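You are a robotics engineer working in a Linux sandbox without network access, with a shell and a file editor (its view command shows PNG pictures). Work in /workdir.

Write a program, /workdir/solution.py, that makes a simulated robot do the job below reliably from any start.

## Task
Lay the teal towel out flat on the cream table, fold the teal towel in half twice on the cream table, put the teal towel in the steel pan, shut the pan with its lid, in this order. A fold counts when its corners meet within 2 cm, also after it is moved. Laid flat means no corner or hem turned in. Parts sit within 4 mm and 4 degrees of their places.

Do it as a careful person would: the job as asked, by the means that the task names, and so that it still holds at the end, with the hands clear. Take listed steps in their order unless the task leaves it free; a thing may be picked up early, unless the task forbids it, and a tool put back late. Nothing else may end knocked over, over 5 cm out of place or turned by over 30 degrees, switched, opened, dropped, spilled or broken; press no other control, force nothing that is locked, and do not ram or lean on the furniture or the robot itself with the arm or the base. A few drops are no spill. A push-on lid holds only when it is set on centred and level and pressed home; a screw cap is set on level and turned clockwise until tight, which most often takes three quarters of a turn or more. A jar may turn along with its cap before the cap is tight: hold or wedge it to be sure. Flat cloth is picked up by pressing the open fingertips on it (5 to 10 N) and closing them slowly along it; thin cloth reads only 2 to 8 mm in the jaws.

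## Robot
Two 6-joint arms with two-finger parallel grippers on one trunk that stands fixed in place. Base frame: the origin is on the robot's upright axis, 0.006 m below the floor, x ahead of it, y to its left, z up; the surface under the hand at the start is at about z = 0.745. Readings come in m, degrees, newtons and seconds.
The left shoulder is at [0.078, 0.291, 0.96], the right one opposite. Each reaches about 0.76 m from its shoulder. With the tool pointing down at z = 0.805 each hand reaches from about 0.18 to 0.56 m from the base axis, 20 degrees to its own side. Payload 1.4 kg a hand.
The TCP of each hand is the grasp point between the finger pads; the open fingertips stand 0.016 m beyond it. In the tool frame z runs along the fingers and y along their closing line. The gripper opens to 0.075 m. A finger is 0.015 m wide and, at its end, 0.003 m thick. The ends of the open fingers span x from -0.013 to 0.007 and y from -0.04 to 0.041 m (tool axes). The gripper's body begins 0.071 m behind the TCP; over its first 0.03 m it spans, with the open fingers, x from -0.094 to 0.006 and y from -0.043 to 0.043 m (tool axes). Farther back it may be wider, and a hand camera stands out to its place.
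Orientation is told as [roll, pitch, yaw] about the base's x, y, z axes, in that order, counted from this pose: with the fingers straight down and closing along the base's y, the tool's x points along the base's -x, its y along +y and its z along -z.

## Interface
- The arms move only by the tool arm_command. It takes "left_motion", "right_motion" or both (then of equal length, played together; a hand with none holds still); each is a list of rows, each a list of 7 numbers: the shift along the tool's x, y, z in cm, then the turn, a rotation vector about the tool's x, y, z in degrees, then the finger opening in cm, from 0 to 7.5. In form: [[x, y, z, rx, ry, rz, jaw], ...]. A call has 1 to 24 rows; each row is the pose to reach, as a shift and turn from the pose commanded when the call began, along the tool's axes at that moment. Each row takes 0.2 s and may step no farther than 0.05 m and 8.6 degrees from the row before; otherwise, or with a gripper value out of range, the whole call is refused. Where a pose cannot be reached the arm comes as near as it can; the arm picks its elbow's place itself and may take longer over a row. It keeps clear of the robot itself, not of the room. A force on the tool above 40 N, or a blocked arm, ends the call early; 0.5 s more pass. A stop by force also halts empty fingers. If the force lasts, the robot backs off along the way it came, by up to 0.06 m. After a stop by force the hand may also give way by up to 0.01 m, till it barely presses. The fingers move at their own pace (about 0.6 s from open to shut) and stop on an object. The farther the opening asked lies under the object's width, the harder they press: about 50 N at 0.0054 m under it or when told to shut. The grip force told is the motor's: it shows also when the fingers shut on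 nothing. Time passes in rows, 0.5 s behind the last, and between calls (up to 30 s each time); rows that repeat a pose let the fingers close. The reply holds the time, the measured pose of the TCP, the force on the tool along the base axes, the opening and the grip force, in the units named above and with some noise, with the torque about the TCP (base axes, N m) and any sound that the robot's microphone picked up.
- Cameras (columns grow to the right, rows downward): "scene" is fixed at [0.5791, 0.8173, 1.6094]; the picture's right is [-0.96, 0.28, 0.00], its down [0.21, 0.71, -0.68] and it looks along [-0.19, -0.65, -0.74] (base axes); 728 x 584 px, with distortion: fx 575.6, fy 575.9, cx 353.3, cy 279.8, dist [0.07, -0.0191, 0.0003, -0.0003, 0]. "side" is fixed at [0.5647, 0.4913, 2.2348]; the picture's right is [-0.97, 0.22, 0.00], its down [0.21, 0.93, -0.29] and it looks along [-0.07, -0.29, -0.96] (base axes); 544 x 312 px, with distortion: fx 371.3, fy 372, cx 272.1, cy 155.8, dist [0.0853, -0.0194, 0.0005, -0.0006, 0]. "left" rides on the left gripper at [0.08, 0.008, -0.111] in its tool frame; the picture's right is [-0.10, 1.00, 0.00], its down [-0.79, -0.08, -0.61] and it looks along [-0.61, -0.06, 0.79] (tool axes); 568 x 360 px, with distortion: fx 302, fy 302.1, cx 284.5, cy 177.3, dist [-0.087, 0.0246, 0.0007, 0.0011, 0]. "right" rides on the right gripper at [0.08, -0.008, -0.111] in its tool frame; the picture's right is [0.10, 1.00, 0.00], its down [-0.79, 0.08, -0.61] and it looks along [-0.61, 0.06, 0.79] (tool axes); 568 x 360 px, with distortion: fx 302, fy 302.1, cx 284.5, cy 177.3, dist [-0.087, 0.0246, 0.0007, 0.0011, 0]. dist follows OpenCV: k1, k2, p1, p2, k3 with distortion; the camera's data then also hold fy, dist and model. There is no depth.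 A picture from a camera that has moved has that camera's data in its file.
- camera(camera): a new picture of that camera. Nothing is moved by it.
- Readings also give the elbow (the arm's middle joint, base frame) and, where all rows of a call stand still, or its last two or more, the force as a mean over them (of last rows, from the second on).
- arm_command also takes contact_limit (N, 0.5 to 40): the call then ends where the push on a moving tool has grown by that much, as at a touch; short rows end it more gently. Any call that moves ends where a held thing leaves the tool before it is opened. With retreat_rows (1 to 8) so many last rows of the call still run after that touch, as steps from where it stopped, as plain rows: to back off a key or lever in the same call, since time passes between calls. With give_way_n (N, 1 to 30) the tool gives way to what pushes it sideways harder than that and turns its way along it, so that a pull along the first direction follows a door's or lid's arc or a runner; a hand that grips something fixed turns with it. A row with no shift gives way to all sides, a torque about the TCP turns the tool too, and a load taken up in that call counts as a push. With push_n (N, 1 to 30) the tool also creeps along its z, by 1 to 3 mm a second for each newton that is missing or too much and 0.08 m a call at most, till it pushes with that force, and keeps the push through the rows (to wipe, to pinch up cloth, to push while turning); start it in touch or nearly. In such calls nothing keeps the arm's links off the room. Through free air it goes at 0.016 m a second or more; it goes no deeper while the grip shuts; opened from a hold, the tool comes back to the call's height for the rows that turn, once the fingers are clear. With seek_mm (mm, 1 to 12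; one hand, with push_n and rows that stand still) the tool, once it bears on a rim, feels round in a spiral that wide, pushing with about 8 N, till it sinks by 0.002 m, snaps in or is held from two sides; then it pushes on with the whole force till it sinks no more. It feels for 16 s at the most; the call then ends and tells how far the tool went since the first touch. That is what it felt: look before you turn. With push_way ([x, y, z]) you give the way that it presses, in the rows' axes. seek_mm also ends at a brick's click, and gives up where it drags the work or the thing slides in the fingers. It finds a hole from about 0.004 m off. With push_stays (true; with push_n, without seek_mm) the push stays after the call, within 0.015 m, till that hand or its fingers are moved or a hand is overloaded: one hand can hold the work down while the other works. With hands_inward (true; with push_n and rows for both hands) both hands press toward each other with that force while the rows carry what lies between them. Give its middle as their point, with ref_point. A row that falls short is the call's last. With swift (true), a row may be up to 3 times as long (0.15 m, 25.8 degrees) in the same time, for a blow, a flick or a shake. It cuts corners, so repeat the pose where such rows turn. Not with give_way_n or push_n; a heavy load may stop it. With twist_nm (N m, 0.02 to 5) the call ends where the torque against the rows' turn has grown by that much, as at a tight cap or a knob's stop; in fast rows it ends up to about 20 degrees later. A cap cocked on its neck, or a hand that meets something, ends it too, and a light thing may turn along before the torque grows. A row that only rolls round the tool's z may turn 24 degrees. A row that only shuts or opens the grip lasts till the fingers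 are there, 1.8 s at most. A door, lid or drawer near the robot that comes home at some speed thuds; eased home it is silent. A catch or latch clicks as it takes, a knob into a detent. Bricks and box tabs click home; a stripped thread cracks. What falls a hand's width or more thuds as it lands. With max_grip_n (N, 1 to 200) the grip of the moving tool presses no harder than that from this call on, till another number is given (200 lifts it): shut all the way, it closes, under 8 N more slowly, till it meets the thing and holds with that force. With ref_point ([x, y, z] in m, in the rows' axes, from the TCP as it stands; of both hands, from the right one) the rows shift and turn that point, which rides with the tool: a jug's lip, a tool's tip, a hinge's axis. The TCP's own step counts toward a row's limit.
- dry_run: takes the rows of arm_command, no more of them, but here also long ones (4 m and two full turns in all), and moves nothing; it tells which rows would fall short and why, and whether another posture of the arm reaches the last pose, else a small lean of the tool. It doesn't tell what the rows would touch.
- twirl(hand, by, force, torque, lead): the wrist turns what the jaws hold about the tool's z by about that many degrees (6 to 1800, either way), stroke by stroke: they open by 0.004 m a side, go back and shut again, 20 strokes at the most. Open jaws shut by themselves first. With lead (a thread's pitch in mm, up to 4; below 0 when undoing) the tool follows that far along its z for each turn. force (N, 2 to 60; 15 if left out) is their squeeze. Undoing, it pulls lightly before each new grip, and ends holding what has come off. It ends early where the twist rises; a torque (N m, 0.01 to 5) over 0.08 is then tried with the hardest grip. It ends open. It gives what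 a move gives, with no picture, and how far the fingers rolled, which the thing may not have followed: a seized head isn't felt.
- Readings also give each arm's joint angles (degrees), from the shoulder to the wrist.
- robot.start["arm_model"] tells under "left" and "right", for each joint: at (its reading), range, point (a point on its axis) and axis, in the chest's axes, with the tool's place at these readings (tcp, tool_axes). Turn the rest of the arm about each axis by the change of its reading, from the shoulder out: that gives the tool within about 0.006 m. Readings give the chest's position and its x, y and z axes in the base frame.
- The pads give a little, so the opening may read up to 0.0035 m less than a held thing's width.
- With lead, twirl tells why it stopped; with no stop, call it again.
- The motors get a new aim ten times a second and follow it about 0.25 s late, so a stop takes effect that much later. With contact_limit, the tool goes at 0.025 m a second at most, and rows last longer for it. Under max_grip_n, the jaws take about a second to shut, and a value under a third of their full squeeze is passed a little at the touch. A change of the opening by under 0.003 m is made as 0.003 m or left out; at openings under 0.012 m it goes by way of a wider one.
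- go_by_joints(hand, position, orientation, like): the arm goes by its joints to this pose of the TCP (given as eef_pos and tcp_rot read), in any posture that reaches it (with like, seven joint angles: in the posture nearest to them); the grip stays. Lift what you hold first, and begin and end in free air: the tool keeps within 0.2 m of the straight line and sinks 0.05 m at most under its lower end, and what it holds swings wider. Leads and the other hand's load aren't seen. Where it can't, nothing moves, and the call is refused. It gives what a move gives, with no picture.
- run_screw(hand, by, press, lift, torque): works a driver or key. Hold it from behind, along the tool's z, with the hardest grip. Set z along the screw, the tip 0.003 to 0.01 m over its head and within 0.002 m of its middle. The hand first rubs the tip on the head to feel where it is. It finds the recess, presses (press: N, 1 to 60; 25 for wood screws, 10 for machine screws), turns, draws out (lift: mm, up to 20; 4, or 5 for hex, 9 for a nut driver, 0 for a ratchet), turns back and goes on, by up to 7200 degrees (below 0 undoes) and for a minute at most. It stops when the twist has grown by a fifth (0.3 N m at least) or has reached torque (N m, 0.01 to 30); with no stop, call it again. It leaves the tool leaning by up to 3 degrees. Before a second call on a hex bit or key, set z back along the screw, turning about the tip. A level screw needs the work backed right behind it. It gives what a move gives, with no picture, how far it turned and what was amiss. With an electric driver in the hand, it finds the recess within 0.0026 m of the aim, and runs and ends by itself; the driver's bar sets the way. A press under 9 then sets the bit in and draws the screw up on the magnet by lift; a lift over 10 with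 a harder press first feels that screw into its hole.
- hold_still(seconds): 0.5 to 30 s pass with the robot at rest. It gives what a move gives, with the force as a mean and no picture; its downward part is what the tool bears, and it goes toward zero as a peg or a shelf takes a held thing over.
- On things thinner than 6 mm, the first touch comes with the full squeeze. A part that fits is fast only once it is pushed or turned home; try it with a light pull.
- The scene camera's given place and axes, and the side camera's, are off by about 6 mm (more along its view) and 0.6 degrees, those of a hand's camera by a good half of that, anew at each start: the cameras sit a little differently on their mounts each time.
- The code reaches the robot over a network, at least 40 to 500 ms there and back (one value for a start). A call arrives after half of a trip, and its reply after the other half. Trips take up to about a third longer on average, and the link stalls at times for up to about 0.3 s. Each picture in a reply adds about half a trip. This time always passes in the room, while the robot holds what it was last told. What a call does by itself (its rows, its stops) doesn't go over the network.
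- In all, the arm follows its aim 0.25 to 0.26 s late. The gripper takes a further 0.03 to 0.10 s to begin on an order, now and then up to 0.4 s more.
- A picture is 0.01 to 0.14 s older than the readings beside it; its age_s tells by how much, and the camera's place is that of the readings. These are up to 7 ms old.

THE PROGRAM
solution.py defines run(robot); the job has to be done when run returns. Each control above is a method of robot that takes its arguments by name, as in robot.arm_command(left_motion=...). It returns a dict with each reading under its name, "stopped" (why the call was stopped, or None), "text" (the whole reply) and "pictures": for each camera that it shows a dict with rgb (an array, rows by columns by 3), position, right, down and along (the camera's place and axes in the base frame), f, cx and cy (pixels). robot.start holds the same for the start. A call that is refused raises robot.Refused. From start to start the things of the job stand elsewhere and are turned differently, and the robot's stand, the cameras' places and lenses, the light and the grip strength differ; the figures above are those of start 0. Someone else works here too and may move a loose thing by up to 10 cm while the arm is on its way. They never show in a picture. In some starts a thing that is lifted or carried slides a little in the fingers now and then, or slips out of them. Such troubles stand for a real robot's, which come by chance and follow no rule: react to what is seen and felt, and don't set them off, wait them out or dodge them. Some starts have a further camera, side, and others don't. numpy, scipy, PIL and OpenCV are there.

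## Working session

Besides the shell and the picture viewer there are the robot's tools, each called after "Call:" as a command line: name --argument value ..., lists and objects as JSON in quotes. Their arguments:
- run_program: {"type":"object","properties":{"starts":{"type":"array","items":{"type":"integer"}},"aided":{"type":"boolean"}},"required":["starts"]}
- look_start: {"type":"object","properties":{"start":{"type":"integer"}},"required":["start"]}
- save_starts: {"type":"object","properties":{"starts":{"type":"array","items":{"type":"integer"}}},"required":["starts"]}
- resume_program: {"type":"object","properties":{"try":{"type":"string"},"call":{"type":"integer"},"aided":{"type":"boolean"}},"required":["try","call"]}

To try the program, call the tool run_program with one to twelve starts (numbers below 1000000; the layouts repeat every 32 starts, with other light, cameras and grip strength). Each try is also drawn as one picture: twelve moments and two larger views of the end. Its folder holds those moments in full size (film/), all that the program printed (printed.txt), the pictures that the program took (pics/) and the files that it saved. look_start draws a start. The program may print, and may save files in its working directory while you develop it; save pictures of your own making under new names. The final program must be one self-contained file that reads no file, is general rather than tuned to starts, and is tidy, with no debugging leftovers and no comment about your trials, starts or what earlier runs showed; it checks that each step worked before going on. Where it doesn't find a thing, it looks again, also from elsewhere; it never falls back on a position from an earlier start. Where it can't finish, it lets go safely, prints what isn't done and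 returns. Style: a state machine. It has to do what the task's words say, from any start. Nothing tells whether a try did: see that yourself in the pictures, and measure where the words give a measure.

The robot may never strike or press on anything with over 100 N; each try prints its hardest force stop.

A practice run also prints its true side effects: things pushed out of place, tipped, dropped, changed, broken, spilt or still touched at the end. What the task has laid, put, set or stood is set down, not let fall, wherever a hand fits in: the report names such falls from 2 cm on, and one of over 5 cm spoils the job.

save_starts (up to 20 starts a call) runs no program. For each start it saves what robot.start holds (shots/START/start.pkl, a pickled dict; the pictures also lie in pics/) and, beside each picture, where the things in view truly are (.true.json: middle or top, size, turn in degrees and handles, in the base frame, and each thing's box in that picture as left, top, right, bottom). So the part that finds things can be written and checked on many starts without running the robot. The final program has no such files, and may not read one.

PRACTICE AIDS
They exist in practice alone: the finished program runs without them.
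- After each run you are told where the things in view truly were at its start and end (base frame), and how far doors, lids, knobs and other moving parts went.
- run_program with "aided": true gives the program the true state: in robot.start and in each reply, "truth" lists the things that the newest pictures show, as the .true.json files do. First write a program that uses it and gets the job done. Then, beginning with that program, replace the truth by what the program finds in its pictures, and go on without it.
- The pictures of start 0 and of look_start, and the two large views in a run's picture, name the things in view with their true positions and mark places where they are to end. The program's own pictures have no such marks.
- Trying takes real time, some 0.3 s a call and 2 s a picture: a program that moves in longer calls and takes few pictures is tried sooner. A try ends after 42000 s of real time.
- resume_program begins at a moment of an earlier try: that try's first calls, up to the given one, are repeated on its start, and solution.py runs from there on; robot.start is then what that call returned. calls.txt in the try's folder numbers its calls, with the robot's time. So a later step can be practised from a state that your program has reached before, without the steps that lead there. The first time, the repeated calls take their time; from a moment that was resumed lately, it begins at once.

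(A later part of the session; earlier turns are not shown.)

```bash
cd /workdir && cat > dev/t40.py <<'EOF'
import json,glob,sys,numpy as np
rows=[]
for r in sys.argv[1:]:
  for f in sorted(glob.glob(f'/workdir/runs/{r}_start*/log.txt')):
    s=f.split('/')[-2].split('start')[1]
    k=0
    for l in open(f):
        if l.startswith('CLOSE'): k=0
        if l.startswith('CYCLE'):
            d=json.loads(l[6:]);d['s']=s;d['k']=k;k+=1;rows.append(d)
def fmt(a): return ' '.join(f'{x:3d},{y:3d}' for x,y,z in a[0])+f' G{a[1]:2d}'
if __name__=='__main__':
  for d in rows:
    print(f"{d['s']:>2} {d['k']} {'R' if d['real'] else ' '} f{d['fc']*1000:.0f} d{d['depth']*1000:.0f} l{d['lat']*1000:2.0f} c{d['comb']} {d['take']:2d}/{d['put']:2d} o{d['op']:4.1f} |{fmt(d['before'])}| H{d['hang'][1]:2d} D{d['down'][1]:2d} |{fmt(d['after'])}")
EOF
python3 dev/t40.py 054
```

```text
 0 0   f32 d45 l25 c0  0/15 o 8.4 |  1,  2   1,  4  -1, -4  -7,  7 G12| H22 D62 | 40, 62   1,  2  -1, -2  -9,  0 G79
 0 0   f32 d32 l 0 c0  0/15 o 8.0 |  9,  5  -4,  3   4, -3  -7, 11 G17| H18 D18 | 22, 36  -7, -3   7,  3   8, 17 G49
 0 1   f44 d45 l25 c1  0/15 o 5.6 | 22, 36  -7, -3   7,  3   8, 17 G49| H112 D207 |-150,136 -25, 16  26,-16  32,-11 G233
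 1 0   f32 d32 l 0 c0  0/15 o 8.5 | -9,  2  -1, -1   1,  0  -2, 14 G15| H 8 D15 | -1, 10   1,  3  -1, -3   1,  2 G13
 1 1   f32 d32 l 0 c1  0/15 o13.3 | -1, 10   1,  3  -1, -3   1,  2 G13| H28 D11 | -5, 26   1,  3  -1, -3   5,  1 G29
 1 2   f32 d32 l 0 c0  0/ 0 o 8.5 | -5, 26   1,  3  -1, -3   5,  1 G29| H156 D130 |-122, 53   3,  7  -3, -6  -1, -4 G134
 1 0   f44 d32 l25 c0  0/ 0 o 8.7 | -3,  1  -3,  1   3, -1  -4, 12 G15| H20 D 8 |  6, 18  -1,  2   1, -2   5,  5 G21
 1 1   f44 d45 l25 c1  0/ 0 o 9.9 |  6, 18  -1,  2   1, -2   5,  5 G21| H 8 D 9 | -2, 16  -5,  7   5, -7   8,  0 G25
 1 2   f56 d32 l 0 c1  0/ 0 o 9.2 | -2, 16  -5,  7   5, -7   8,  0 G25| H11 D16 | -7,  8  -5,  6   5, -6   9, -5 G21
 1 3   f56 d32 l25 c0  0/ 0 o 9.9 | -7,  8  -5,  6   5, -6   9, -5 G21| H 7 D15 |  0, 16  -2,  7   2, -7   8, -3 G24
 1 4 R f56 d32 l 0 c0  0/ 0 o 9.4 |  0, 16  -2,  7   2, -7   8, -3 G24| H28 D29 |-14, 10  -7,  3   7, -3  14,  2 G28
 1 0   f32 d32 l 0 c0  0/ 0 o 8.3 |-10,  0   1,  4  -1, -4  -1, 13 G17| H10 D16 | -4, 15   2,  4  -2, -4   6,  8 G19
 1 1   f32 d45 l 0 c0  0/15 o 9.4 | -4, 15   2,  4  -2, -4   6,  8 G19| H19 D14 |  2, 26   2,  6  -2, -6   7,  3 G33
 1 2   f44 d32 l 0 c0  0/15 o 8.3 |  2, 26   2,  6  -2, -6   7,  3 G33| H15 D 9 | -4, 11   7, 12  -7,-12   4,-11 G27
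 1 3 R f56 d45 l 0 c0  0/ 0 o 9.4 | -4, 11   7, 12  -7,-12   4,-11 G27| H17 D18 |-12,  2   2, 11  -2,-11   9, -5 G23
13 0   f56 d45 l 0 c0  0/15 o15.3 |-11,  3  -1,  3   1, -3   2, 17 G20| H27 D26 |-19, 31   5, 15  -4,-15  -1, -2 G48
13 1   f56 d45 l25 c1  0/ 0 o 7.8 |-19, 31   5, 15  -4,-15  -1, -2 G48| H36 D129 |-120, 94 -11, 11  11,-11  11,  1 G168
13 0   f44 d45 l25 c0  0/ 0 o 8.3 |  6, 14  -1, -2   1,  2 -42, 11 G48| H43 D47 | 16, 13   0,  0   0,  0 -35, 27 G53
13 1   f32 d32 l 0 c1  0/ 0 o13.3 | 16, 13   0,  0   0,  0 -35, 27 G53| H48 D44 |  7, 18   1, -4  -1,  4 -40, 16 G47
13 2 R f56 d32 l 0 c0  0/ 0 o13.3 |  7, 18   1, -4  -1,  4 -40, 16 G47| H60 D53 |  3, 14   0, -5   0,  5 -40, 18 G46
14 0   f32 d45 l 0 c0  0/ 0 o 8.5 |  6,  5  -9,  5   9, -5  18, 12 G28| H16 D17 | 10, 10  -6,  9   6, -9  16, -5 G25
14 1   f44 d45 l25 c1  0/ 0 o 9.1 | 10, 10  -6,  9   6, -9  16, -5 G25| H22 D28 |  7, 22  -5, 10   5,-10  19, -1 G32
14 2   f32 d45 l 0 c1  0/ 0 o 9.5 |  7, 22  -5, 10   5,-10  19, -1 G32| H18 D23 |  7, 19  -6,  8   6, -8  20,  1 G27
14 3 R f44 d45 l 0 c0  0/-5 o10.9 |  7, 19  -6,  8   6, -8  20,  1 G27| H39 D36 |  4,  9  -7,  8   7, -8  25, 10 G32
 2 0   f56 d32 l25 c1  0/ 0 o 8.3 |  0,  6   0,  4   0, -4  -5, 10 G15| H33 D38 |-26,-12  -4, 10   4,-10   4, -8 G31
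 2 1   f56 d45 l 0 c1  0/ 0 o 9.0 |-26,-12  -4, 10   4,-10   4, -8 G31| H20 D41 |-38,-16  -1, 11   1,-11   3,-10 G46
 2 2 R f56 d32 l 0 c0  0/ 0 o 9.0 |-38,-16  -1, 11   1,-11   3,-10 G46| H42 D24 | -2,  3   1, 10  -1,-10   0, -9 G21
 2 0   f56 d32 l25 c1  0/15 o 8.6 |  5,  5   1,  5  -1, -5  -5,  9 G14| H34 D30 |-22, -5  -2, 10   2,-10   1, -6 G25
 2 1   f44 d32 l25 c1  0/ 0 o 9.3 |-22, -5  -2, 10   2,-10   1, -6 G25| H22 D22 |-21,  6   4, 11  -4,-11  -6,-13 G25
 2 2   f44 d32 l25 c0  0/15 o14.1 |-21,  6   4, 11  -4,-11  -6,-13 G25| H24 D27 | -4, 14   9, 11  -9,-11 -13,-11 G31
 2 3   f56 d32 l25 c0  0/ 0 o 7.7 | -4, 14   9, 11  -9,-11 -13,-11 G31| H156 D162 |-150, 56  -8, 12   8,-12   2,-16 G172
20 0   f44 d32 l 0 c0  0/ 0 o 8.4 |  0,  4   2,  2  -2, -2  -5, 12 G14| H14 D29 |-17, -5   0,  3   0, -3   9,  5 G28
20 1   f44 d45 l 0 c1  0/ 0 o15.2 |-17, -5   0,  3   0, -3   9,  5 G28| H14 D21 |-11,  3  -1,  4   1, -4  14,  4 G24
20 2   f44 d32 l25 c0  0/15 o11.5 |-11,  3  -1,  4   1, -4  14,  4 G24| H18 D16 | -9,  5   3,  2  -3, -3   9,  6 G18
20 3   f32 d32 l25 c0  0/15 o 9.0 | -9,  5   3,  2  -3, -3   9,  6 G18| H18 D19 |-13, 11   3,  2  -3, -3  15,  3 G28
20 4 R f32 d32 l 0 c0  0/20 o10.2 |-13, 11   3,  2  -3, -3  15,  3 G28| H16 D26 |  8, -1  -1, 12   1,-12  18, -8 G27
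21 0   f44 d45 l25 c0  0/15 o 8.4 | -5,  1   2,  5  -2, -5  -7, 13 G18| H15 D12 |  7, 22   5,  7  -5, -7   1,  6 G31
21 1   f32 d45 l25 c0  0/ 0 o12.7 |  7, 22   5,  7  -5, -7   1,  6 G31| H24 D23 | -1, 54   7, 12  -7,-12  -1, -7 G66
21 0   f32 d32 l 0 c1  0/ 0 o 8.7 | -6, -4   1,  1  -1, -1  -6, 27 G31| H12 D10 |-10,  0   2,  4  -2, -4  -1, 15 G19
21 1   f32 d45 l25 c0  0/ 0 o11.3 |-10,  0   2,  4  -2, -4  -1, 15 G19| H24 D18 |-10, 12   1,  3  -1, -3   3, 16 G20
21 2   f56 d45 l 0 c1  0/15 o15.3 |-10, 12   1,  3  -1, -3   3, 16 G20| H16 D18 | -8, -6   3,  2  -3, -2   3, 18 G26
21 3   f56 d45 l 0 c1  0/15 o10.8 | -8, -6   3,  2  -3, -2   3, 18 G26| H17 D23 | -6,-11   4,  4  -4, -4  -4, 12 G23
21 4 R f44 d32 l 0 c0  0/ 0 o 9.7 | -6,-11   4,  4  -4, -4  -4, 12 G23| H32 D30 | -5, -1   3,  1  -3, -1   4, 20 G23
 3 0   f32 d32 l25 c1  0/ 0 o 8.4 |  8,  3  -3, -3   3,  3   5, 16 G22| H11 D19 |  3, -5  -3,  3   3, -3   7, 12 G17
 3 1   f44 d45 l25 c1  0/15 o16.0 |  3, -5  -3,  3   3, -3   7, 12 G17| H16 D10 |  6, -5   2,  9  -2, -9   2,  5 G18
 3 2   f32 d45 l 0 c1  0/15 o14.3 |  6, -5   2,  9  -2, -9   2,  5 G18| H23 D19 |  6, -1   4,  6  -4, -6   1,  7 G14
 3 3   f32 d45 l25 c0  0/15 o13.5 |  6, -1   4,  6  -4, -6   1,  7 G14| H23 D19 |  7, -6   6,  2  -6, -2   3,  5 G13
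 3 4 R f56 d45 l 0 c0  0/ 0 o11.8 |  7, -6   6,  2  -6, -2   3,  5 G13| H21 D19 |  8, -1   2,  4  -2, -4  12,  9 G19
 6 0   f56 d32 l25 c1  0/ 0 o 8.7 |-10, -3   1, -2  -1,  2  -3, 18 G22| H21 D36 |-37,-12  -2,  8   2, -8   4, -3 G42
 6 1   f32 d45 l25 c1  0/ 0 o11.0 |-37,-12  -2,  8   2, -8   4, -3 G42| H35 D41 |-16, 15  -6,  2   6, -2  11,  2 G30
 6 2 R f56 d45 l 0 c0  0/ 0 o13.3 |-16, 15  -6,  2   6, -2  11,  2 G30| H34 D40 |-22, 14  -3,  2   3, -2  12, 10 G34
 6 0   f44 d45 l 0 c0  0/15 o 9.1 | -3,  2   1, -2  -1,  2 -11, 11 G18| H32 D28 | 10, 11   7,  0  -7,  0 -14, 13 G24
 6 1   f32 d32 l25 c0  0/ 0 o18.6 | 10, 11   7,  0  -7,  0 -14, 13 G24| H44 D33 | 10,  2   8, -1  -8,  1 -13, 15 G27
 6 2   f32 d32 l25 c1  0/15 o12.5 | 10,  2   8, -1  -8,  1 -13, 15 G27| H39 D36 | 11,  5  10, -1 -10,  1 -14, 16 G30
 6 3 R f56 d45 l 0 c0  0/ 0 o 9.9 | 11,  5  10, -1 -10,  1 -14, 16 G30| H44 D22 |-15, 32   7,  1  -7, -1 -14,  6 G38
 7 0   f44 d32 l25 c1  0/15 o 8.3 | -7,  2   0,  2   0, -2   0, 15 G17| H10 D17 | -4, 10   1,  4  -1, -4   0,  9 G14
 7 1   f32 d32 l25 c1  0/ 0 o 9.2 | -4, 10   1,  4  -1, -4   0,  9 G14| H 9 D 5 | -6,  2   2,  3  -2, -3   5, -1 G11
 7 2   f44 d45 l25 c1  0/ 0 o10.1 | -6,  2   2,  3  -2, -3   5, -1 G11| H14 D10 | -6,  4   1,  0  -1,  0  12,  9 G18
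 7 3   f56 d32 l25 c0  0/ 0 o13.2 | -6,  4   1,  0  -1,  0  12,  9 G18| H24 D22 | -4,  7   3,  2  -3, -2  11,  1 G16
 7 4 R f44 d45 l 0 c0  0/ 0 o18.8 | -4,  7   3,  2  -3, -2  11,  1 G16| H19 D13 | -7, -1   3,  0  -3,  0  10,  8 G19
 8 0   f56 d32 l 0 c0  0/15 o 8.4 | -6,  0  -2,  0   2,  0   0, 14 G16| H19 D44 |-26, 16  -1,  4   1, -4   8,  7 G35
 8 1   f56 d45 l25 c1  0/15 o12.2 |-26, 16  -1,  4   1, -4   8,  7 G35| H34 D36 |-57,  2  -3,  5   3, -5  12,  0 G69
 8 0   f32 d32 l25 c1  0/15 o18.0 |  2,  2   2,  1  -2, -1  -8, 18 G20| H18 D21 |  3, 38   5,  1  -5, -1   0, 20 G39
 8 1   f44 d32 l25 c0  0/15 o13.0 |  3, 38   5,  1  -5, -1   0, 20 G39| H20 D17 | 14, 44   6,  3  -6, -3   4, 11 G51
 8 2 R f44 d32 l 0 c0  0/15 o12.0 | 14, 44   6,  3  -6, -3   4, 11 G51| H40 D21 |-28, 36   3,  2  -3, -2   8, 16 G46
```

```bash
cd /workdir && python3 dev/t19.py 054 | cut -c1-200 | head -40; python3 dev/t36.py 054 | cut -c1-200| head -40
```

```text
054 0 216 l tip[-2,2] tilt1 lean1 o4.0 top-bot[6,1,6] r tip[-3,1] tilt1 lean1 o4.0 top-bot[-9,6,6]
054 0 521 l tip[-1,5] tilt1 lean2 o4.0 top-bot[9,-6,16] r tip[-5,1] tilt2 lean2 o3.6 top-bot[-14,-2,7]
054 0 780 l tip[-2,2] tilt0 lean2 o4.0 top-bot[3,0,9] r tip[-4,0] tilt1 lean1 o4.0 top-bot[5,2,5]
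054 1 175 l tip[-3,1] tilt1 lean1 o3.9 top-bot[1,0,9] r tip[-2,1] tilt1 lean1 o3.9 top-bot[7,-2,5]
054 1 487 l tip[-3,1] tilt1 lean2 o3.9 top-bot[6,-1,6] r tip[-2,1] tilt1 lean1 o3.9 top-bot[-1,0,5]
054 1 833 l tip[-2,2] tilt1 lean2 o3.9 top-bot[-3,2,7] r tip[-2,1] tilt1 lean4 o3.9 top-bot[10,3,1]
054 12 177 l tip[-1,6] tilt2 lean2 o3.7 top-bot[0,4,6] r tip[-5,-2] tilt1 lean1 o3.7 top-bot[11,5,3]
054 12 704 l tip[-1,5] tilt1 lean2 o4.1 top-bot[5,4,7] r tip[-3,2] tilt2 lean4 o4.1 top-bot[13,3,2]
054 13 179 l tip[-4,0] tilt1 lean1 o4.2 top-bot[-2,0,7] r tip[-2,3] tilt1 lean1 o4.0 top-bot[9,1,4]
054 13 413 l tip[-3,1] tilt1 lean1 o4.2 top-bot[1,-1,6] r tip[-1,2] tilt1 lean1 o4.2 top-bot[2,-2,6]
054 13 607 l tip[1,5] tilt1 lean1 o4.0 top-bot[44,-16,0] r tip[-6,2] tilt2 lean2 o4.3 top-bot[-8,-15,6]
054 14 170 l tip[0,2] tilt1 lean2 o4.1 top-bot[-6,-2,6] r tip[-2,1] tilt1 lean1 o4.1 top-bot[-15,0,6]
054 14 459 l tip[1,3] tilt1 lean1 o4.1 top-bot[1,4,13] r tip[-2,2] tilt2 lean2 o4.1 top-bot[13,3,5]
054 14 745 l tip[-4,3] tilt1 lean2 o4.1 top-bot[5,-2,11] r tip[0,4] tilt1 lean1 o4.1 top-bot[-1,-2,11]
054 2 195 l tip[-1,3] tilt1 lean2 o3.8 top-bot[3,-3,4] r tip[-2,2] tilt1 lean1 o3.8 top-bot[0,-1,5]
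054 2 555 l tip[-2,4] tilt1 lean2 o4.2 top-bot[5,-3,5] r tip[-3,1] tilt1 lean1 o3.8 top-bot[-6,0,5]
054 2 919 l tip[0,5] tilt1 lean2 o3.8 top-bot[-4,6,2] r tip[0,3] tilt1 lean4 o3.8 top-bot[8,4,7]
054 20 195 l tip[-2,1] tilt1 lean2 o4.3 top-bot[2,-1,6] r tip[1,3] tilt1 lean1 o4.0 top-bot[2,-1,5]
054 20 812 l tip[-2,2] tilt1 lean2 o4.0 top-bot[2,3,6] r tip[0,5] tilt1 lean2 o4.0 top-bot[9,4,14]
054 21 213 l tip[-1,2] tilt1 lean1 o4.1 top-bot[1,3,6] r tip[-3,3] tilt1 lean1 o4.2 top-bot[7,4,4]
054 21 604 l tip[3,9] tilt1 lean1 o4.2 top-bot[1,5,7] r tip[1,8] tilt2 lean2 o4.1 top-bot[6,4,4]
054 21 897 l tip[0,5] tilt1 lean1 o4.1 top-bot[-3,1,7] r tip[-4,3] tilt1 lean1 o4.1 top-bot[12,1,5]
054 3 232 l tip[-4,1] tilt1 lean2 o3.8 top-bot[-2,4,6] r tip[-3,0] tilt1 lean1 o4.2 top-bot[12,7,0]
054 3 626 l tip[-2,2] tilt1 lean1 o4.2 top-bot[4,-3,13] r tip[-2,2] tilt1 lean1 o4.2 top-bot[9,-1,6]
054 3 817 l tip[-4,4] tilt2 lean2 o4.2 top-bot[2,4,6] r tip[-3,1] tilt1 lean1 o3.8 top-bot[12,2,6]
054 6 237 l tip[-3,1] tilt1 lean2 o4.2 top-bot[3,1,5] r tip[-2,3] tilt1 lean1 o4.2 top-bot[11,1,4]
054 6 587 l tip[-3,2] tilt1 lean2 o4.2 top-bot[11,-3,7] r tip[-5,0] tilt1 lean1 o4.2 top-bot[4,-4,5]
054 7 241 l tip[0,1] tilt1 lean1 o4.3 top-bot[-2,3,6] r tip[-3,1] tilt1 lean2 o4.3 top-bot[8,0,6]
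054 7 581 l tip[-1,4] tilt2 lean2 o4.1 top-bot[0,3,6] r tip[-2,3] tilt2 lean2 o4.3 top-bot[11,3,3]
054 8 233 l tip[1,4] tilt1 lean1 o4.3 top-bot[-5,-3,17] r tip[-4,0] tilt1 lean1 o4.1 top-bot[4,-1,6]
054 8 458 l tip[1,3] tilt1 lean1 o4.1 top-bot[0,3,8] r tip[-3,0] tilt1 lean1 o4.1 top-bot[11,8,0]
054 8 666 l tip[1,4] tilt1 lean1 o4.1 top-bot[8,-3,5] r tip[-4,-2] tilt1 lean1 o4.3 top-bot[-3,-5,12]
054_0   tgt-hull [-2, 1] tip-goal [1, 3] z24 depth 15 aside 47 L3-tip [44, -14] L4-L3 [-6, 18] end L3-tip [48, -21] L4-L3 [-5, 11] L2 moved [10, -9] L3-hull [-1, -10]
054_0   tgt-hull [-2, 3] tip-goal [0, 5] z24 depth 12 aside 49 L3-tip [42, -11] L4-L3 [-7, 14] end L3-tip [47, -22] L4-L3 [-10, 14] L2 moved [1, -4] L3-hull [-4, -10]
054_1   tgt-hull [-3, 4] tip-goal [2, 2] z23 depth 13 aside 43 L3-tip [42, -14] L4-L3 [-1, 16] end L3-tip [44, -18] L4-L3 [-3, 14] L2 moved [-2, -8] L3-hull [0, -7]
054_1   tgt-hull [-4, 4] tip-goal [2, 4] z23 depth 12 aside 43 L3-tip [45, -10] L4-L3 [-5, 8] end L3-tip [49, -21] L4-L3 [-6, 14] L2 moved [-1, -6] L3-hull [4, -9]
054_1   tgt-hull [-3, 8] tip-goal [0, 6] z25 depth 11 aside 43 L3-tip [44, -10] L4-L3 [1, 8] end L3-tip [44, -25] L4-L3 [1, 17] L2 moved [0, -5] L3-hull [-2, -8]
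054_12  tgt-hull [-2, 8] tip-goal [0, 5] z23 depth 14 aside 45 L3-tip [43, -11] L4-L3 [-6, 8] end L3-tip [43, -23] L4-L3 [-4, 12] L2 moved [-1, -3] L3-hull [-4, -4]
054_13  tgt-hull [-4, 3] tip-goal [2, -1] z22 depth 12 aside 46 L3-tip [48, -8] L4-L3 [3, 14] end L3-tip [49, -14] L4-L3 [1, 20] L2 moved [0, -3] L3-hull [1, -8]
054_13  tgt-hull [-10, 2] tip-goal [2, -1] z25 depth 21 aside 47 L3-tip [52, -3] L4-L3 [-43, 11] end L3-tip [51, -14] L4-L3 [-43, 10] L2 moved [0, -3] L3-hull [-4, 0]
054_14  tgt-hull [-2, 4] tip-goal [1, 2] z27 depth 13 aside 42 L3-tip [43, -8] L4-L3 [8, 2] end L3-tip [44, -28] L4-L3 [9, 16] L2 moved [-2, -7] L3-hull [1, -17]
054_14  tgt-hull [0, 7] tip-goal [0, 0] z24 depth 13 aside 46 L3-tip [43, -11] L4-L3 [-6, 13] end L3-tip [42, -15] L4-L3 [-4, 10] L2 moved [-2, -10] L3-hull [-4, -3]
054_14  tgt-hull [1, 3] tip-goal [-1, 0] z24 depth 25 aside 49 L3-tip [42, -8] L4-L3 [-15, 24] end L3-tip [46, -45] L4-L3 [-8, 17] L2 moved [-1, -9] L3-hull [-3, -25]
054_2   tgt-hull [-2, 0] tip-goal [-1, 4] z23 depth 13 aside 46 L3-tip [44, -13] L4-L3 [-5, 9] end L3-tip [48, -21] L4-L3 [-4, 14] L2 moved [0, -4] L3-hull [-1, -12]
054_2   tgt-hull [-2, 1] tip-goal [-2, 3] z23 depth 13 aside 50 L3-tip [44, -13] L4-L3 [-5, 10] end L3-tip [48, -21] L4-L3 [-3, 14] L2 moved [1, -3] L3-hull [-6, -11]
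054_20  tgt-hull [-4, 0] tip-goal [0, 3] z25 depth 14 aside 45 L3-tip [43, -9] L4-L3 [-4, 8] end L3-tip [45, -18] L4-L3 [-3, 14] L2 moved [0, -5] L3-hull [-4, -9]
054_21  tgt-hull [-4, 7] tip-goal [0, 0] z27 depth 32 aside 45 L3-tip [39, 13] L4-L3 [-9, 13] end L3-tip [44, -44] L4-L3 [-4, 18] L2 moved [0, -7] L3-hull [-4, -13]
054_21  tgt-hull [-3, 7] tip-goal [1, 0] z23 depth 30 aside 44 L3-tip [44, -6] L4-L3 [-18, 23] end L3-tip [44, -31] L4-L3 [-5, 28] L2 moved [0, -5] L3-hull [-2, -2]
054_3   tgt-hull [-6, 12] tip-goal [-1, 2] z22 depth 14 aside 44 L3-tip [44, -12] L4-L3 [2, 13] end L3-tip [46, -15] L4-L3 [2, 13] L2 moved [0, -2] L3-hull [-5, 5]
054_3   tgt-hull [-6, 5] tip-goal [0, 5] z24 depth 10 aside 46 L3-tip [42, -12] L4-L3 [-5, 8] end L3-tip [45, -23] L4-L3 [-3, 12] L2 moved [-1, -4] L3-hull [-7, -11]
054_3   tgt-hull [-4, 6] tip-goal [0, 3] z25 depth 15 aside 45 L3-tip [43, -12] L4-L3 [-4, 9] end L3-tip [45, -25] L4-L3 [0, 16] L2 moved [-1, -4] L3-hull [-4, -9]
054_6   tgt-hull [-1, 12] tip-goal [-2, 0] z23 depth 12 aside 46 L3-tip [43, -13] L4-L3 [-4, 10] end L3-tip [45, -20] L4-L3 [-2, 16] L2 moved [-2, -10] L3-hull [-3, -4]
054_6   tgt-hull [-1, 11] tip-goal [-1, 6] z25 depth 14 aside 46 L3-tip [41, -14] L4-L3 [-6, 14] end L3-tip [44, -27] L4-L3 [-10, 9] L2 moved [-1, -8] L3-hull [-4, -4]
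054_7   tgt-hull [-1, 3] tip-goal [-3, 2] z24 depth 14 aside 46 L3-tip [46, -14] L4-L3 [-9, 22] end L3-tip [47, -20] L4-L3 [1, 17] L2 moved [-2, -6] L3-hull [-3, -9]
054_8   tgt-hull [-1, 1] tip-goal [0, 3] z23 depth 16 aside 45 L3-tip [47, -9] L4-L3 [-3, 9] end L3-tip [49, -15] L4-L3 [-2, 14] L2 moved [0, -4] L3-hull [4, -3]
054_8   tgt-hull [-3, 8] tip-goal [-1, 4] z23 depth 15 aside 44 L3-tip [40, -13] L4-L3 [1, 12] end L3-tip [42, -21] L4-L3 [0, 18] L2 moved [-2, -7] L3-hull [-7, -2]
054_8   tgt-hull [0, 2] tip-goal [-2, 2] z24 depth 26 aside 47 L3-tip [44, -12] L4-L3 [-8, 11] end L3-tip [44, -26] L4-L3 [-6, 19] L2 moved [0, -2] L3-hull [-5, -4]
```

```bash
cd /workdir && ls -lt dev | awk '{print $6,$7,$8,$9}' | tr '\n' ';' ; echo; cat dev/exp_s.py; ls runs | tr '\n' ' '
```

```text
   ;Jan 4 11:21 t40.py;Jan 4 10:03 t37.py;Jan 4 10:03 exp_b.py;Jan 4 10:00 snap.py;Jan 4 10:00 var.py;Jan 4 10:00 exp_e.py;Jan 4 10:00 t36.py;Jan 4 09:59 t.png;Jan 4 09:57 t35.py;Jan 4 09:56 t34.py;Jan 4 09:56 t33.py;Jan 4 09:56 t32.py;Jan 4 09:56 t31.py;Jan 4 09:49 x.sh;Jan 4 09:49 exp_s.py;Jan 4 09:49 st.sh;Jan 4 09:00 src_v3;Jan 4 07:41 t30.py;Jan 4 07:16 exp_l.py;Jan 4 07:16 t26.py;Jan 4 07:10 job.py;Jan 4 07:10 src_v2;Jan 4 07:08 t25.py;Jan 4 07:07 t24.py;Jan 4 07:07 t23.py;Jan 4 06:12 t22.py;Jan 4 06:12 t21.py;Jan 4 06:11 t20.py;Jan 4 06:11 t19.py;Jan 4 05:11 build.sh;Jan 4 05:11 undef.py;Jan 4 05:11 t18.py;Jan 4 05:10 exp_g.py;Jan 4 05:10 src_v1;Jan 4 05:10 t17.py;Jan 4 05:09 t16.py;Jan 4 05:08 t15.py;Jan 4 05:07 t4.py;Jan 4 05:07 t14.py;Jan 4 05:07 t13.py;Jan 4 03:09 t12.py;Jan 4 03:05 brief.py;Jan 4 02:25 harness.py;Jan 4 02:24 t11.py;Jan 4 02:23 t2.png;Jan 4 02:23 t10.py;Jan 4 02:23 t9.py;Jan 4 02:23 load.py;Jan 4 02:22 t8.py;Jan 4 02:22 log.sh;Jan 4 01:47 ed.py;Jan 4 01:45 t7.py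;Jan 4 01:45 snap.sh;Jan 4 01:45 src_v0;Jan 4 01:40 t6.py;Jan 4 01:37 exp_lib2.py;Jan 4 01:37 exp_d.py;Jan 4 01:31 exp_f.py;Jan 4 00:58 exp_c.py;Jan 4 00:51 exp_lib.py;Jan 4 00:40 t5.py;Jan 4 00:35 last.sh;Jan 4 00:28 show.py;Jan 3 23:57 state.py;Jan 3 23:57 state.sh;Jan 3 23:32 exp_a.py;Jan 3 23:26 t3.py;Jan 3 23:23 exp_cal.py;Jan 3 23:23 t2.py;Jan 3 23:20 t1.py;Jan 3 23:18 err2.py;Jan 3 23:18 obs22.pkl;Jan 3 23:18 obs18.pkl;Jan 3 23:18 obs8.pkl;Jan 3 23:18 obs1.pkl;Jan 3 23:18 err1.py;Jan 3 23:15 ik0.py;Jan 3 23:14 mont.py;Jan 3 23:11 base0.py;Jan 3 23:09 kin.py;Jan 3 23:09 ov2.png;Jan 3 23:09 overview.py;Jan 3 23:05 ov1.png;Jan 3 23:05 ov0.png;
def _stow(self):
    body, hands, out = self.body, self.hands, -self.shape.along
    Job.STOWING_GRIP=X.get('fc',.048)
    EndGrip.DEPTH=X.get('depth',.032)
    body.travel({"left": rest_posture("left", 30 * DEG)})
    pan = self.scene.find("pan")
    take, grip, (spot, height, angle, tilt) = self.plan_stowing(out, pan)
    if 'lean' in X: grip=EndGrip('right',X['lean']*DEG,take.from_corner)
    height=X.get('h',height);tilt=X.get('tilt',tilt)
    dbg("stow", take.lean / DEG, grip.lean / DEG, spot, height, angle / DEG, tilt,X)
    hands.take_end(take, self.shape.corners[1, -1], out, 4)
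    dbg_end("up", bearing(out))
    start, first, way = body.tip("right")[:2], bearing(out), heading(angle);left=leftward(way)
    lat=X.get('lat',0.)
    spot=spot-left*lat/2
    middle = spot - way * ((spot - pan.p[:2]) @ way)+left*X.get('lat0',0.)
    over = (middle - 0.05 * way, 0.28, angle, 0)
    hands.carry_end(take, [(start, 0.025, first, grip.TILT), (start - 0.01 * out, 0.12, first, 22),
                           (start, 0.27, first, 12), over], 0.5)
    self.scene.has_moved("pan")
    dbg_end("hang", angle)
    steps=[over, (middle - 0.125 * way, 0.2, angle, 0), (middle - 0.065 * way, 0.15, angle, 0),
                           (spot - 0.055 * way+left*lat, 0.08, angle, tilt / 2)]
    if lat: steps+=[(spot-.012*way+left*lat, height+.02, angle, tilt)]
    hands.carry_end(grip, steps+[(spot, height, angle, tilt)], 0.5)
    dbg_end("down", angle)
    pose = body.aimed_pose("right")
    rel=X.get('rel',((-0.008,0, 0.007), (-0.008,0, 0.007), (0.012,0, 0.01), (0.04,0, 0.06)))
    body.move({"right": [(pose.shifted(at_height(along * way+side*left, up)), X.get('jaw',0.04)) for along,side, up in rel]}, 0.25)
    hands.carry({"right": [body.tip("right") + UP * 0.08]})
    dbg_end("laid", angle)
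    return State.CHECK_PAN
Job.stow=_stow
MAX_T=2500;STOP_AT=('recover','fetch_lid','inspect')
003_start1 004_start1 004_start18 004_start22 004_start8 005_start1 005_start14 005_start22 005_start25 005_start26 005_start9 006_start16 006_start26 006_start30 006_start6 007_start16 007_start26 007_start30 007_start6 008_start16 008_start26 008_start27 008_start6 009_start16 009_start26 009_start6 010_start16 011_start16 012_start16 013_start16 014_start16 015_start16 016_start16 017_start16 018_start16 019_start16 020_start16 021_start16 022_start16 023_start16 024_start16 025_start16 026_start16 027_start16 028_start16 029_start16 030_start16 031_start16 032_start16 033_start16 034_start16 035_start0 035_start13 035_start20 035_start23 035_start27 035_start5 036_start0 036_start10 036_start12 036_start13 036_start17 036_start20 036_start23 036_start24 036_start27 036_start31 036_start5 036_start7 037_start31 038_start31 039_start0 039_start10 039_start12 039_start13 039_start17 039_start20 039_start23 039_start24 039_start27 039_start31 039_start5 039_start7 040_start10 041_start10 042_start10 043_start10 044_start10 045_start10 046_start11 046_start15 046_start19 046_start2 046_start20 046_start21 046_start25 046_start28 046_start29 046_start3 046_start4 046_start9 047_start21 048_start29 049_start11 050_start11 051_start11 052_start11 053_start11 054_start0 054_start1 054_start12 054_start13 054_start14 054_start2 054_start20 054_start21 054_start3 054_start6 054_start7 054_start8 
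```

```bash
cd /workdir && for f in exp_c exp_d exp_f exp_g; do echo "== $f"; head -c 1500 dev/$f.py; done; for r in 0{18..34}_start16 040_start10 041_start10 042_start10 043_start10; do echo "== $r: $(ls runs/$r | tr '\n' ' ')"; tail -n 3 runs/$r/log.txt 2>/dev/null | cut -c1-160; done
```

```text
== exp_c

def fold1(x_crease=.27,ymid=None):
    Q=quad()
    for h in HANDS:
        s=int(SIDE[h]);H.pinch_middle(h,Q[-1,s],Q[1,s],.004);tell(b,sc,'pinched',[h])
    span=length(b.tip('left')-b.tip('right'))
    def both(*steps): return {h:np.array([[x_crease+x,(mid if ymid is None else ymid)+SIDE[h]*span/2,z+zz] for x,zz in steps]) for h in HANDS}
    H.carry(both((.17,.12),(.22,.2)),.5,{h:-SIDE[h]*np.pi/2 for h in HANDS});span=H.tighten(.46)-.008;b.look('scene');tell(b,sc,'hang',HANDS)
    H.carry(both((.26,.14),(.19,.115),(.12,.08),(.05,.04),(0,.012)),.4);[b.look(h) for h in HANDS];tell(b,sc,'down',HANDS)
    H.let_go({h:np.array([0,SIDE[h]*.01,.1]) for h in HANDS});[b.look(h) for h in HANDS]
    sc.clear_view(area);Q=quad();tell(b,sc,'laid')
    return Q
def fold2(Q,h='left',tilt=30,drag=.16):
    s=int(SIDE[h]);o=OTHER[h];out=unit(Q[1,s]-Q[1,-s]);v=s*leftward(out);yaw=bearing(-v);A=.06
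    O=H.hover(h,tip_pose(at_height(Q[1,s]+v*A,z),tool_axes(yaw)));c=O.corner(out-v,Q[1,s]);e=O.edge(out,c+v*A);print('corner',c,e)
    H.take_end(h,e,out,yaw);b.look(h);tell(b,sc,'up',[h])
    def go(steps,speed=.5):
        K=refined(np.array([np.r_[xy,hh,t] for xy,hh,t in steps]));H.guide({h:[tip_pose(at_height(k[:2],z+k[2]),tool_axes(yaw,-out*k[3]*DEG)) for k in K]},speed)
    a=b.tip(h)[:2];top=(a+out*.09,.21,0);go([(a,.025,12),(a+out*.02,.03,12)])
    go([(a+out*.02,.03,12),(a+out*.04,.11,12),top]);b.look('scene');b.look(h);tell(b,sc,'high',[h])
    k=np.argsort(corners()[:,2])[:2];f=corners== exp_d
def fold2(Q,h='left',tilt=20):
    s=int(SIDE[h]);o=OTHER[h];out=unit(Q[1,s]-Q[1,-s]);v=s*leftward(out);yaw=bearing(-v);A=.05
    O=H.hover(h,tip_pose(at_height(Q[1,s]+v*A,z),tool_axes(yaw)));c=O.corner(out-v,Q[1,s]);e=O.edge(out,c+v*A);c0=corners()
    scoop(h,e,out,yaw,*VAR)
    G=lambda steps,speed=.5:go(h,yaw,out,steps,speed)
    a=b.tip(h)[:2];top=(a+out*.12,.21,0)
    G([(a,.025,28),(a+out*.04,.02,28)]);b.look('scene');rel('pulled');depth=(e+(corners()-c0)[1,:2]-b.tip(h)[:2])@out;print('depth',depth,b.tip(h)[2]-z)
    G([(a+out*.04,.02,28),(a+out*.06,.11,15),top]);b.look('scene');b.look(h);print(b.opening(h),corners()[[0,3]]-b.tip(h))
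    k=np.argsort(corners()[:,2])[:2];f=corners()[k,:2].mean(0)+v*A+out*depth
    G([top,(f+out*.12,.14,-.4*tilt),(f+out*.04,.07,-.8*tilt),(f+out*.005,.035,-tilt),(f,.02,-tilt)],.4);b.look(h)
    p=b.aimed_pose(h).shifted(at_height(-out*.02,0));b.move({h:[(p,.045),(None,.045)]},.25)
    G([(f-out*.02,.02,-tilt),(f-out*.05,.024,-8)],.25);H.carry({h:[b.tip(h)+UP*.08]});b.look(h)
    sc.clear_view(area);Q=quad();rel('laid')
    return Q
@logged
def run(robot):
    global tell
    tell=lambda b,sc,tag,hs=():rel(tag+str([b.opening(h) for h in hs])) if tag!='step' else 0
    begin(robot);fold2(quad());h='right';scoop(h,corners()[1,:2]-[.046,0],np.array([0,-1.]),0,*VAR);to_pan(h,28)
== exp_f
def goy(h,steps,speed=.5):
    K=refined(np.array([np.r_[xy,hh,t,y] for xy,hh,t,y in steps]));b.move({h:[(tip_pose(at_height(k[:2],z+k[2]),tool_axes(k[4]*DEG,leftward(heading(k[4]*DEG))*k[3]*DEG)),None) for k in K]},speed)
def to_pan(h,tilt):
    a=b.tip(h)[:2];c=np.array(TRUTH['pan']['centre'][:2]);Y=-92;out=-leftward(heading(Y*DEG));c=c+heading(Y*DEG)*.02
    goy(h,[(a,.025,tilt,0),(a-[0,.02],.12,tilt*.8,0),(a-[0,.08],.25,15,0),(c-out*.05,.28,0,Y)]);b.look(h);tell(b,sc,'hang',[h])
    goy(h,[(c-out*.05,.28,0,Y),(c-out*.13,.20,0,Y),(c-out*.07,.15,0,Y),(c-out*.0,.08,10,Y),(c+out*.055,.016,20,Y)]);b.look(h);tell(b,sc,'down',[h])
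    b.move({h:[(b.aimed_pose(h).shifted(at_height(-out*.008,.007)),.04),(None,.04),(b.aimed_pose(h).shifted(at_height(out*.012,.007)),.04),(b.aimed_pose(h).shifted(at_height(out*.04,.06)),.04)]},.25);b.look(h);tell(b,sc,'laid')
    H.carry({h:[b.tip(h)+UP*.08]})
    c=corners()[:,:2];k=np.array([c[:,0].min(),c[:,1].min()])
    for o,v,yaw,half in ((out,np.array([0,1.]),Y*DEG,.004),):
        P=lambda d,up:tip_pose(at_height(k+v*.018+o*(half-d),z+.004+up),tool_axes(yaw))
        b.travel({h:posture_for(h,P(-.008,.08))},0.);b.sink(h,P(-.008,.002),0.);b.play({h:[(P(.012,.002),0.),(P(-.008,.002),0.)]},.15);b.move({h:[(P(-.008,.08),0.)]});b.look(h);rel('pat')
    sc.view(h,k,.25)
@logged
def run(robot):
    global tell
    tell=lambda b,sc,tag,hs=():rel(tag+str([b.opening(h) for h in hs])) if tag!='step' else 0
    begin(robot);h='right';out=np.array([0,-1.== exp_g

import random as _rnd
def trace(tag,out,cam='scene'):
    ROBOT.camera(camera=cam);c=true_corners()-UP*JOB.scene.table_z
    if tag=='start':
        k=np.argsort(c[:,:2]@out);r=k[:2][np.argsort(c[k[:2],2])];l=k[2:][np.argsort(-c[k[2:],2])];JOB.lay=np.r_[r,l]
    c=c[JOB.lay];tip=JOB.body.tip('left')-UP*JOB.scene.table_z
    f=lambda d:mm([-d[:2]@leftward(out),-d[:2]@out,d[2]])
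    o=at_height(c[0],0)
    dbg('~'+tag,f"o{JOB.body.opening('left')*1000:.1f}",'L2',f(c[1]-o),'L3',f(c[2]-o),'L4-L3',f(c[3]-c[2]),'tip-L3',f(tip-c[2]),'L1',mm(c[0]))
def fold_again(self):
        body, hands, corners = self.body, self.hands, self.shape.corners
        out = unit(corners[1, 1] - corners[1, -1])
        inward, angle = leftward(out), bearing(out)
        V={k:_rnd.SystemRandom().choice(v) for k,v in VS.items()}
        EndGrip.TILT=V['tilt'];EndGrip.DEPTH=V['depth'];dbg('V',V)
        grip, drag = self.plan_second_fold(out)
        def right_corner(near):
            return self.outline([body.look("right")], 1.5 * CLOTH).corner(-out - inward, near, 0.1)
        self.scene.view("right", corners[1, -1] + 0.03 * out, 0.3)
        trace('start',out,'right')
        corner, edge = hands.take_end(grip, corners[1, 1], out, 2)
        trace('grip',out,'left')
        before = right_corner(corners[1, -1])
        start = body.tip("left")[:2]
        taut = (start + out * 0.04, 0.02, angle, grip.TILT)
        hands.carry_end(grip, [(start, 0.025, angle, grip.TILT), taut], 0.5)
        depth = (e== 018_start16: calls.pkl calls.txt film film.png log.txt pics printed.txt solution.py 
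   STOP 15 stopped in row 8 (left hand): the force on the tool passed its limit at 49 N (the readings are from after the stop); the commanded pose is now the me
19 335.0 laid [[527, 172, 7], [456, -44, 2], [501, 56, 3], [454, 156, 19]] 0.37
real 64 cpu 1
== 019_start16: calls.pkl calls.txt film film.png log.txt pics printed.txt solution.py 
   STOP 14 stopped in row 8 (left hand): the force on the tool passed its limit at 47 N (the readings are from after the stop); the commanded pose is now the me
18 339.4 laid [[426, 213, 28], [466, 24, 2], [461, 20, 8], [413, 205, 32]] 0.28
real 79 cpu 1
== 020_start16: calls.pkl calls.txt film film.png log.txt pics printed.txt solution.py 
    raise StepFailed("the towel isn't where it was expected")
<run_path>.StepFailed: the towel isn't where it was expected
real 25 cpu 1
== 021_start16: calls.pkl calls.txt film film.png log.txt pics printed.txt solution.py 
    raise StepFailed("a place is out of reach")
<run_path>.StepFailed: a place is out of reach
real 240 cpu 1
== 022_start16: calls.pkl calls.txt film film.png log.txt pics printed.txt solution.py 
    raise StepFailed("a place is out of reach")
<run_path>.StepFailed: a place is out of reach
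real 236 cpu 1
== 023_start16: calls.pkl calls.txt film film.png log.txt pics printed.txt solution.py 
26 357.6 swept l [358  23  39] F[3.8, -4.5, -1.5] o45.3 g0.0 [[411, 45, 23], [416, 48, 2], [423, 46, 8], [417, 30, 15]] 0.27
31 363.4 laid [[411, 45, 24], [416, 48, 2], [422, 46, 8], [417, 30, 15]] 0.27
real 84 cpu 1
== 024_start16: calls.pkl calls.txt film film.png log.txt pics printed.txt solution.py 
21 391.8 down r [ 339 -519   45] F[-3.1, 3.8, 0.4] o6.3 g45.5 [[382, -519, 60], [420, -388, 17], [392, -523, 29], [391, -522, 53]] 0.24
27 398.0 laid [[388, -547, 30], [419, -399, 17], [392, -534, 7], [392, -550, 20]] 0.24
real 92 cpu 1
== 025_start16: calls.pkl calls.txt film film.png log.txt pics printed.txt solution.py 
18 388.7 down r [ 337 -520   42] F[-1.4, 2.4, 0.9] o6.2 g45.4 [[386, -518, 55], [425, -378, 20], [396, -524, 21], [392, -525, 47]] 0.24
24 394.8 laid [[389, -550, 23], [424, -390, 19], [395, -538, 6], [392, -552, 15]] 0.25
real 80 cpu 1
== 026_start16: calls.pkl calls.txt film film.png log.txt pics printed.txt solution.py 
24 395.3 down r [ 338 -512   50] F[-3.7, 3.4, 1.2] o12.1 g32.2 [[375, -511, 86], [377, -522, 30], [383, -523, 42], [380, -520, 90]] 0.21
30 401.2 laid [[367, -523, 84], [377, -542, 40], [381, -542, 57], [373, -548, 75]] 0.23
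real 125 cpu 1
== 027_start16: calls.pkl calls.txt film film.png log.txt pics printed.txt solution.py 
19 389.7 down r [ 338 -507   45] F[-4.2, 4.4, 1.0] o9.9 g36.4 [[383, -507, 80], [358, -534, 26], [384, -515, 35], [382, -521, 37]] 0.21
25 395.6 laid [[389, -535, 55], [366, -542, 22], [391, -535, 7], [383, -543, 29]] 0.24
real 106 cpu 1
== 028_start16: calls.pkl calls.txt film film.png log.txt pics printed.txt solution.py 
59 440.3 down l [358 231  39] F[-0.3, -1.0, 1.2] o8.8 g38.2 [[444, 68, 8], [414, 54, 2], [427, 42, 7], [411, 33, 17]] 0.24
60 442.9 laid [[444, 68, 8], [414, 54, 2], [427, 42, 7], [412, 32, 16]] 0.27
real 256 cpu 1
== 029_start16: calls.pkl calls.txt film film.png log.txt pics printed.txt solution.py 
34 411.0 down r [ 340 -513   43] F[-1.0, 2.5, 2.3] o11.0 g34.5 [[395, -525, 83], [375, -537, 6], [383, -539, 18], [380, -529, 33]] 0.22
39 416.8 laid [[392, -538, 72], [372, -546, 6], [391, -547, 11], [384, -547, 32]] 0.23
real 167 cpu 1
== 030_start16: calls.pkl calls.txt film film.png log.txt pics printed.txt solution.py 
    raise StepFailed("a place is out of reach")
<run_path>.StepFailed: a place is out of reach
real 36 cpu 1
== 031_start16: calls.pkl calls.txt film film.png log.txt pics printed.txt solution.py 
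    raise StepFailed("a place is out of reach")
<run_path>.StepFailed: a place is out of reach
real 28 cpu 0
== 032_start16: calls.pkl calls.txt film film.png log.txt pics printed.txt solution.py 
   ## 25 laid[] [[2, 6, 6], [8, -3, 11], [-12, 1, 19], [3, -4, 34]] gap 19
   ## 34 pat [[1, 6, 6], [6, -3, 10], [-9, 1, 17], [2, -3, 33]] gap 16
real 103 cpu 1
== 033_start16: calls.pkl calls.txt film film.png log.txt pics printed.txt solution.py 
   ## 22 laid[] [[0, 11, 6], [11, -8, 9], [-9, -2, 21], [-1, -3, 43]] gap 22
   ## 31 pat [[-1, 6, 6], [11, -8, 8], [-10, 1, 13], [-1, 0, 34]] gap 22
real 143 cpu 1
== 034_start16: calls.pkl calls.txt film film.png log.txt pics printed.txt solution.py 
   ## 44 down[0.0079] [[-7, 13, 15], [0, -7, 14], [0, -3, 29], [7, -4, 50]] gap 22
   ## 46 laid[] [[-6, 13, 6], [9, -5, 9], [-1, -5, 13], [-3, -3, 20]] gap 23
real 169 cpu 1
== 040_start10: calls.pkl calls.txt film film.png log.txt pics printed.txt snaps.pkl solution.py 
    raise SystemError
SystemError
real 293 cpu 4
== 041_start10: calls.pkl calls.txt film film.png log.txt pics printed.txt snaps.pkl solution.py 
SHUT_PAN: end
208 stop at recover
real 250 cpu 4
== 042_start10: calls.pkl calls.txt film film.png log.txt pics printed.txt snaps.pkl solution.py 
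SHUT_PAN: the lid didn't sink into the pan
222 stop at recover
real 283 cpu 3
== 043_start10: calls.pkl calls.txt film film.png log.txt pics printed.txt snaps.pkl solution.py 
SHUT_PAN: end
366 stop at recover
real 452 cpu 3
```

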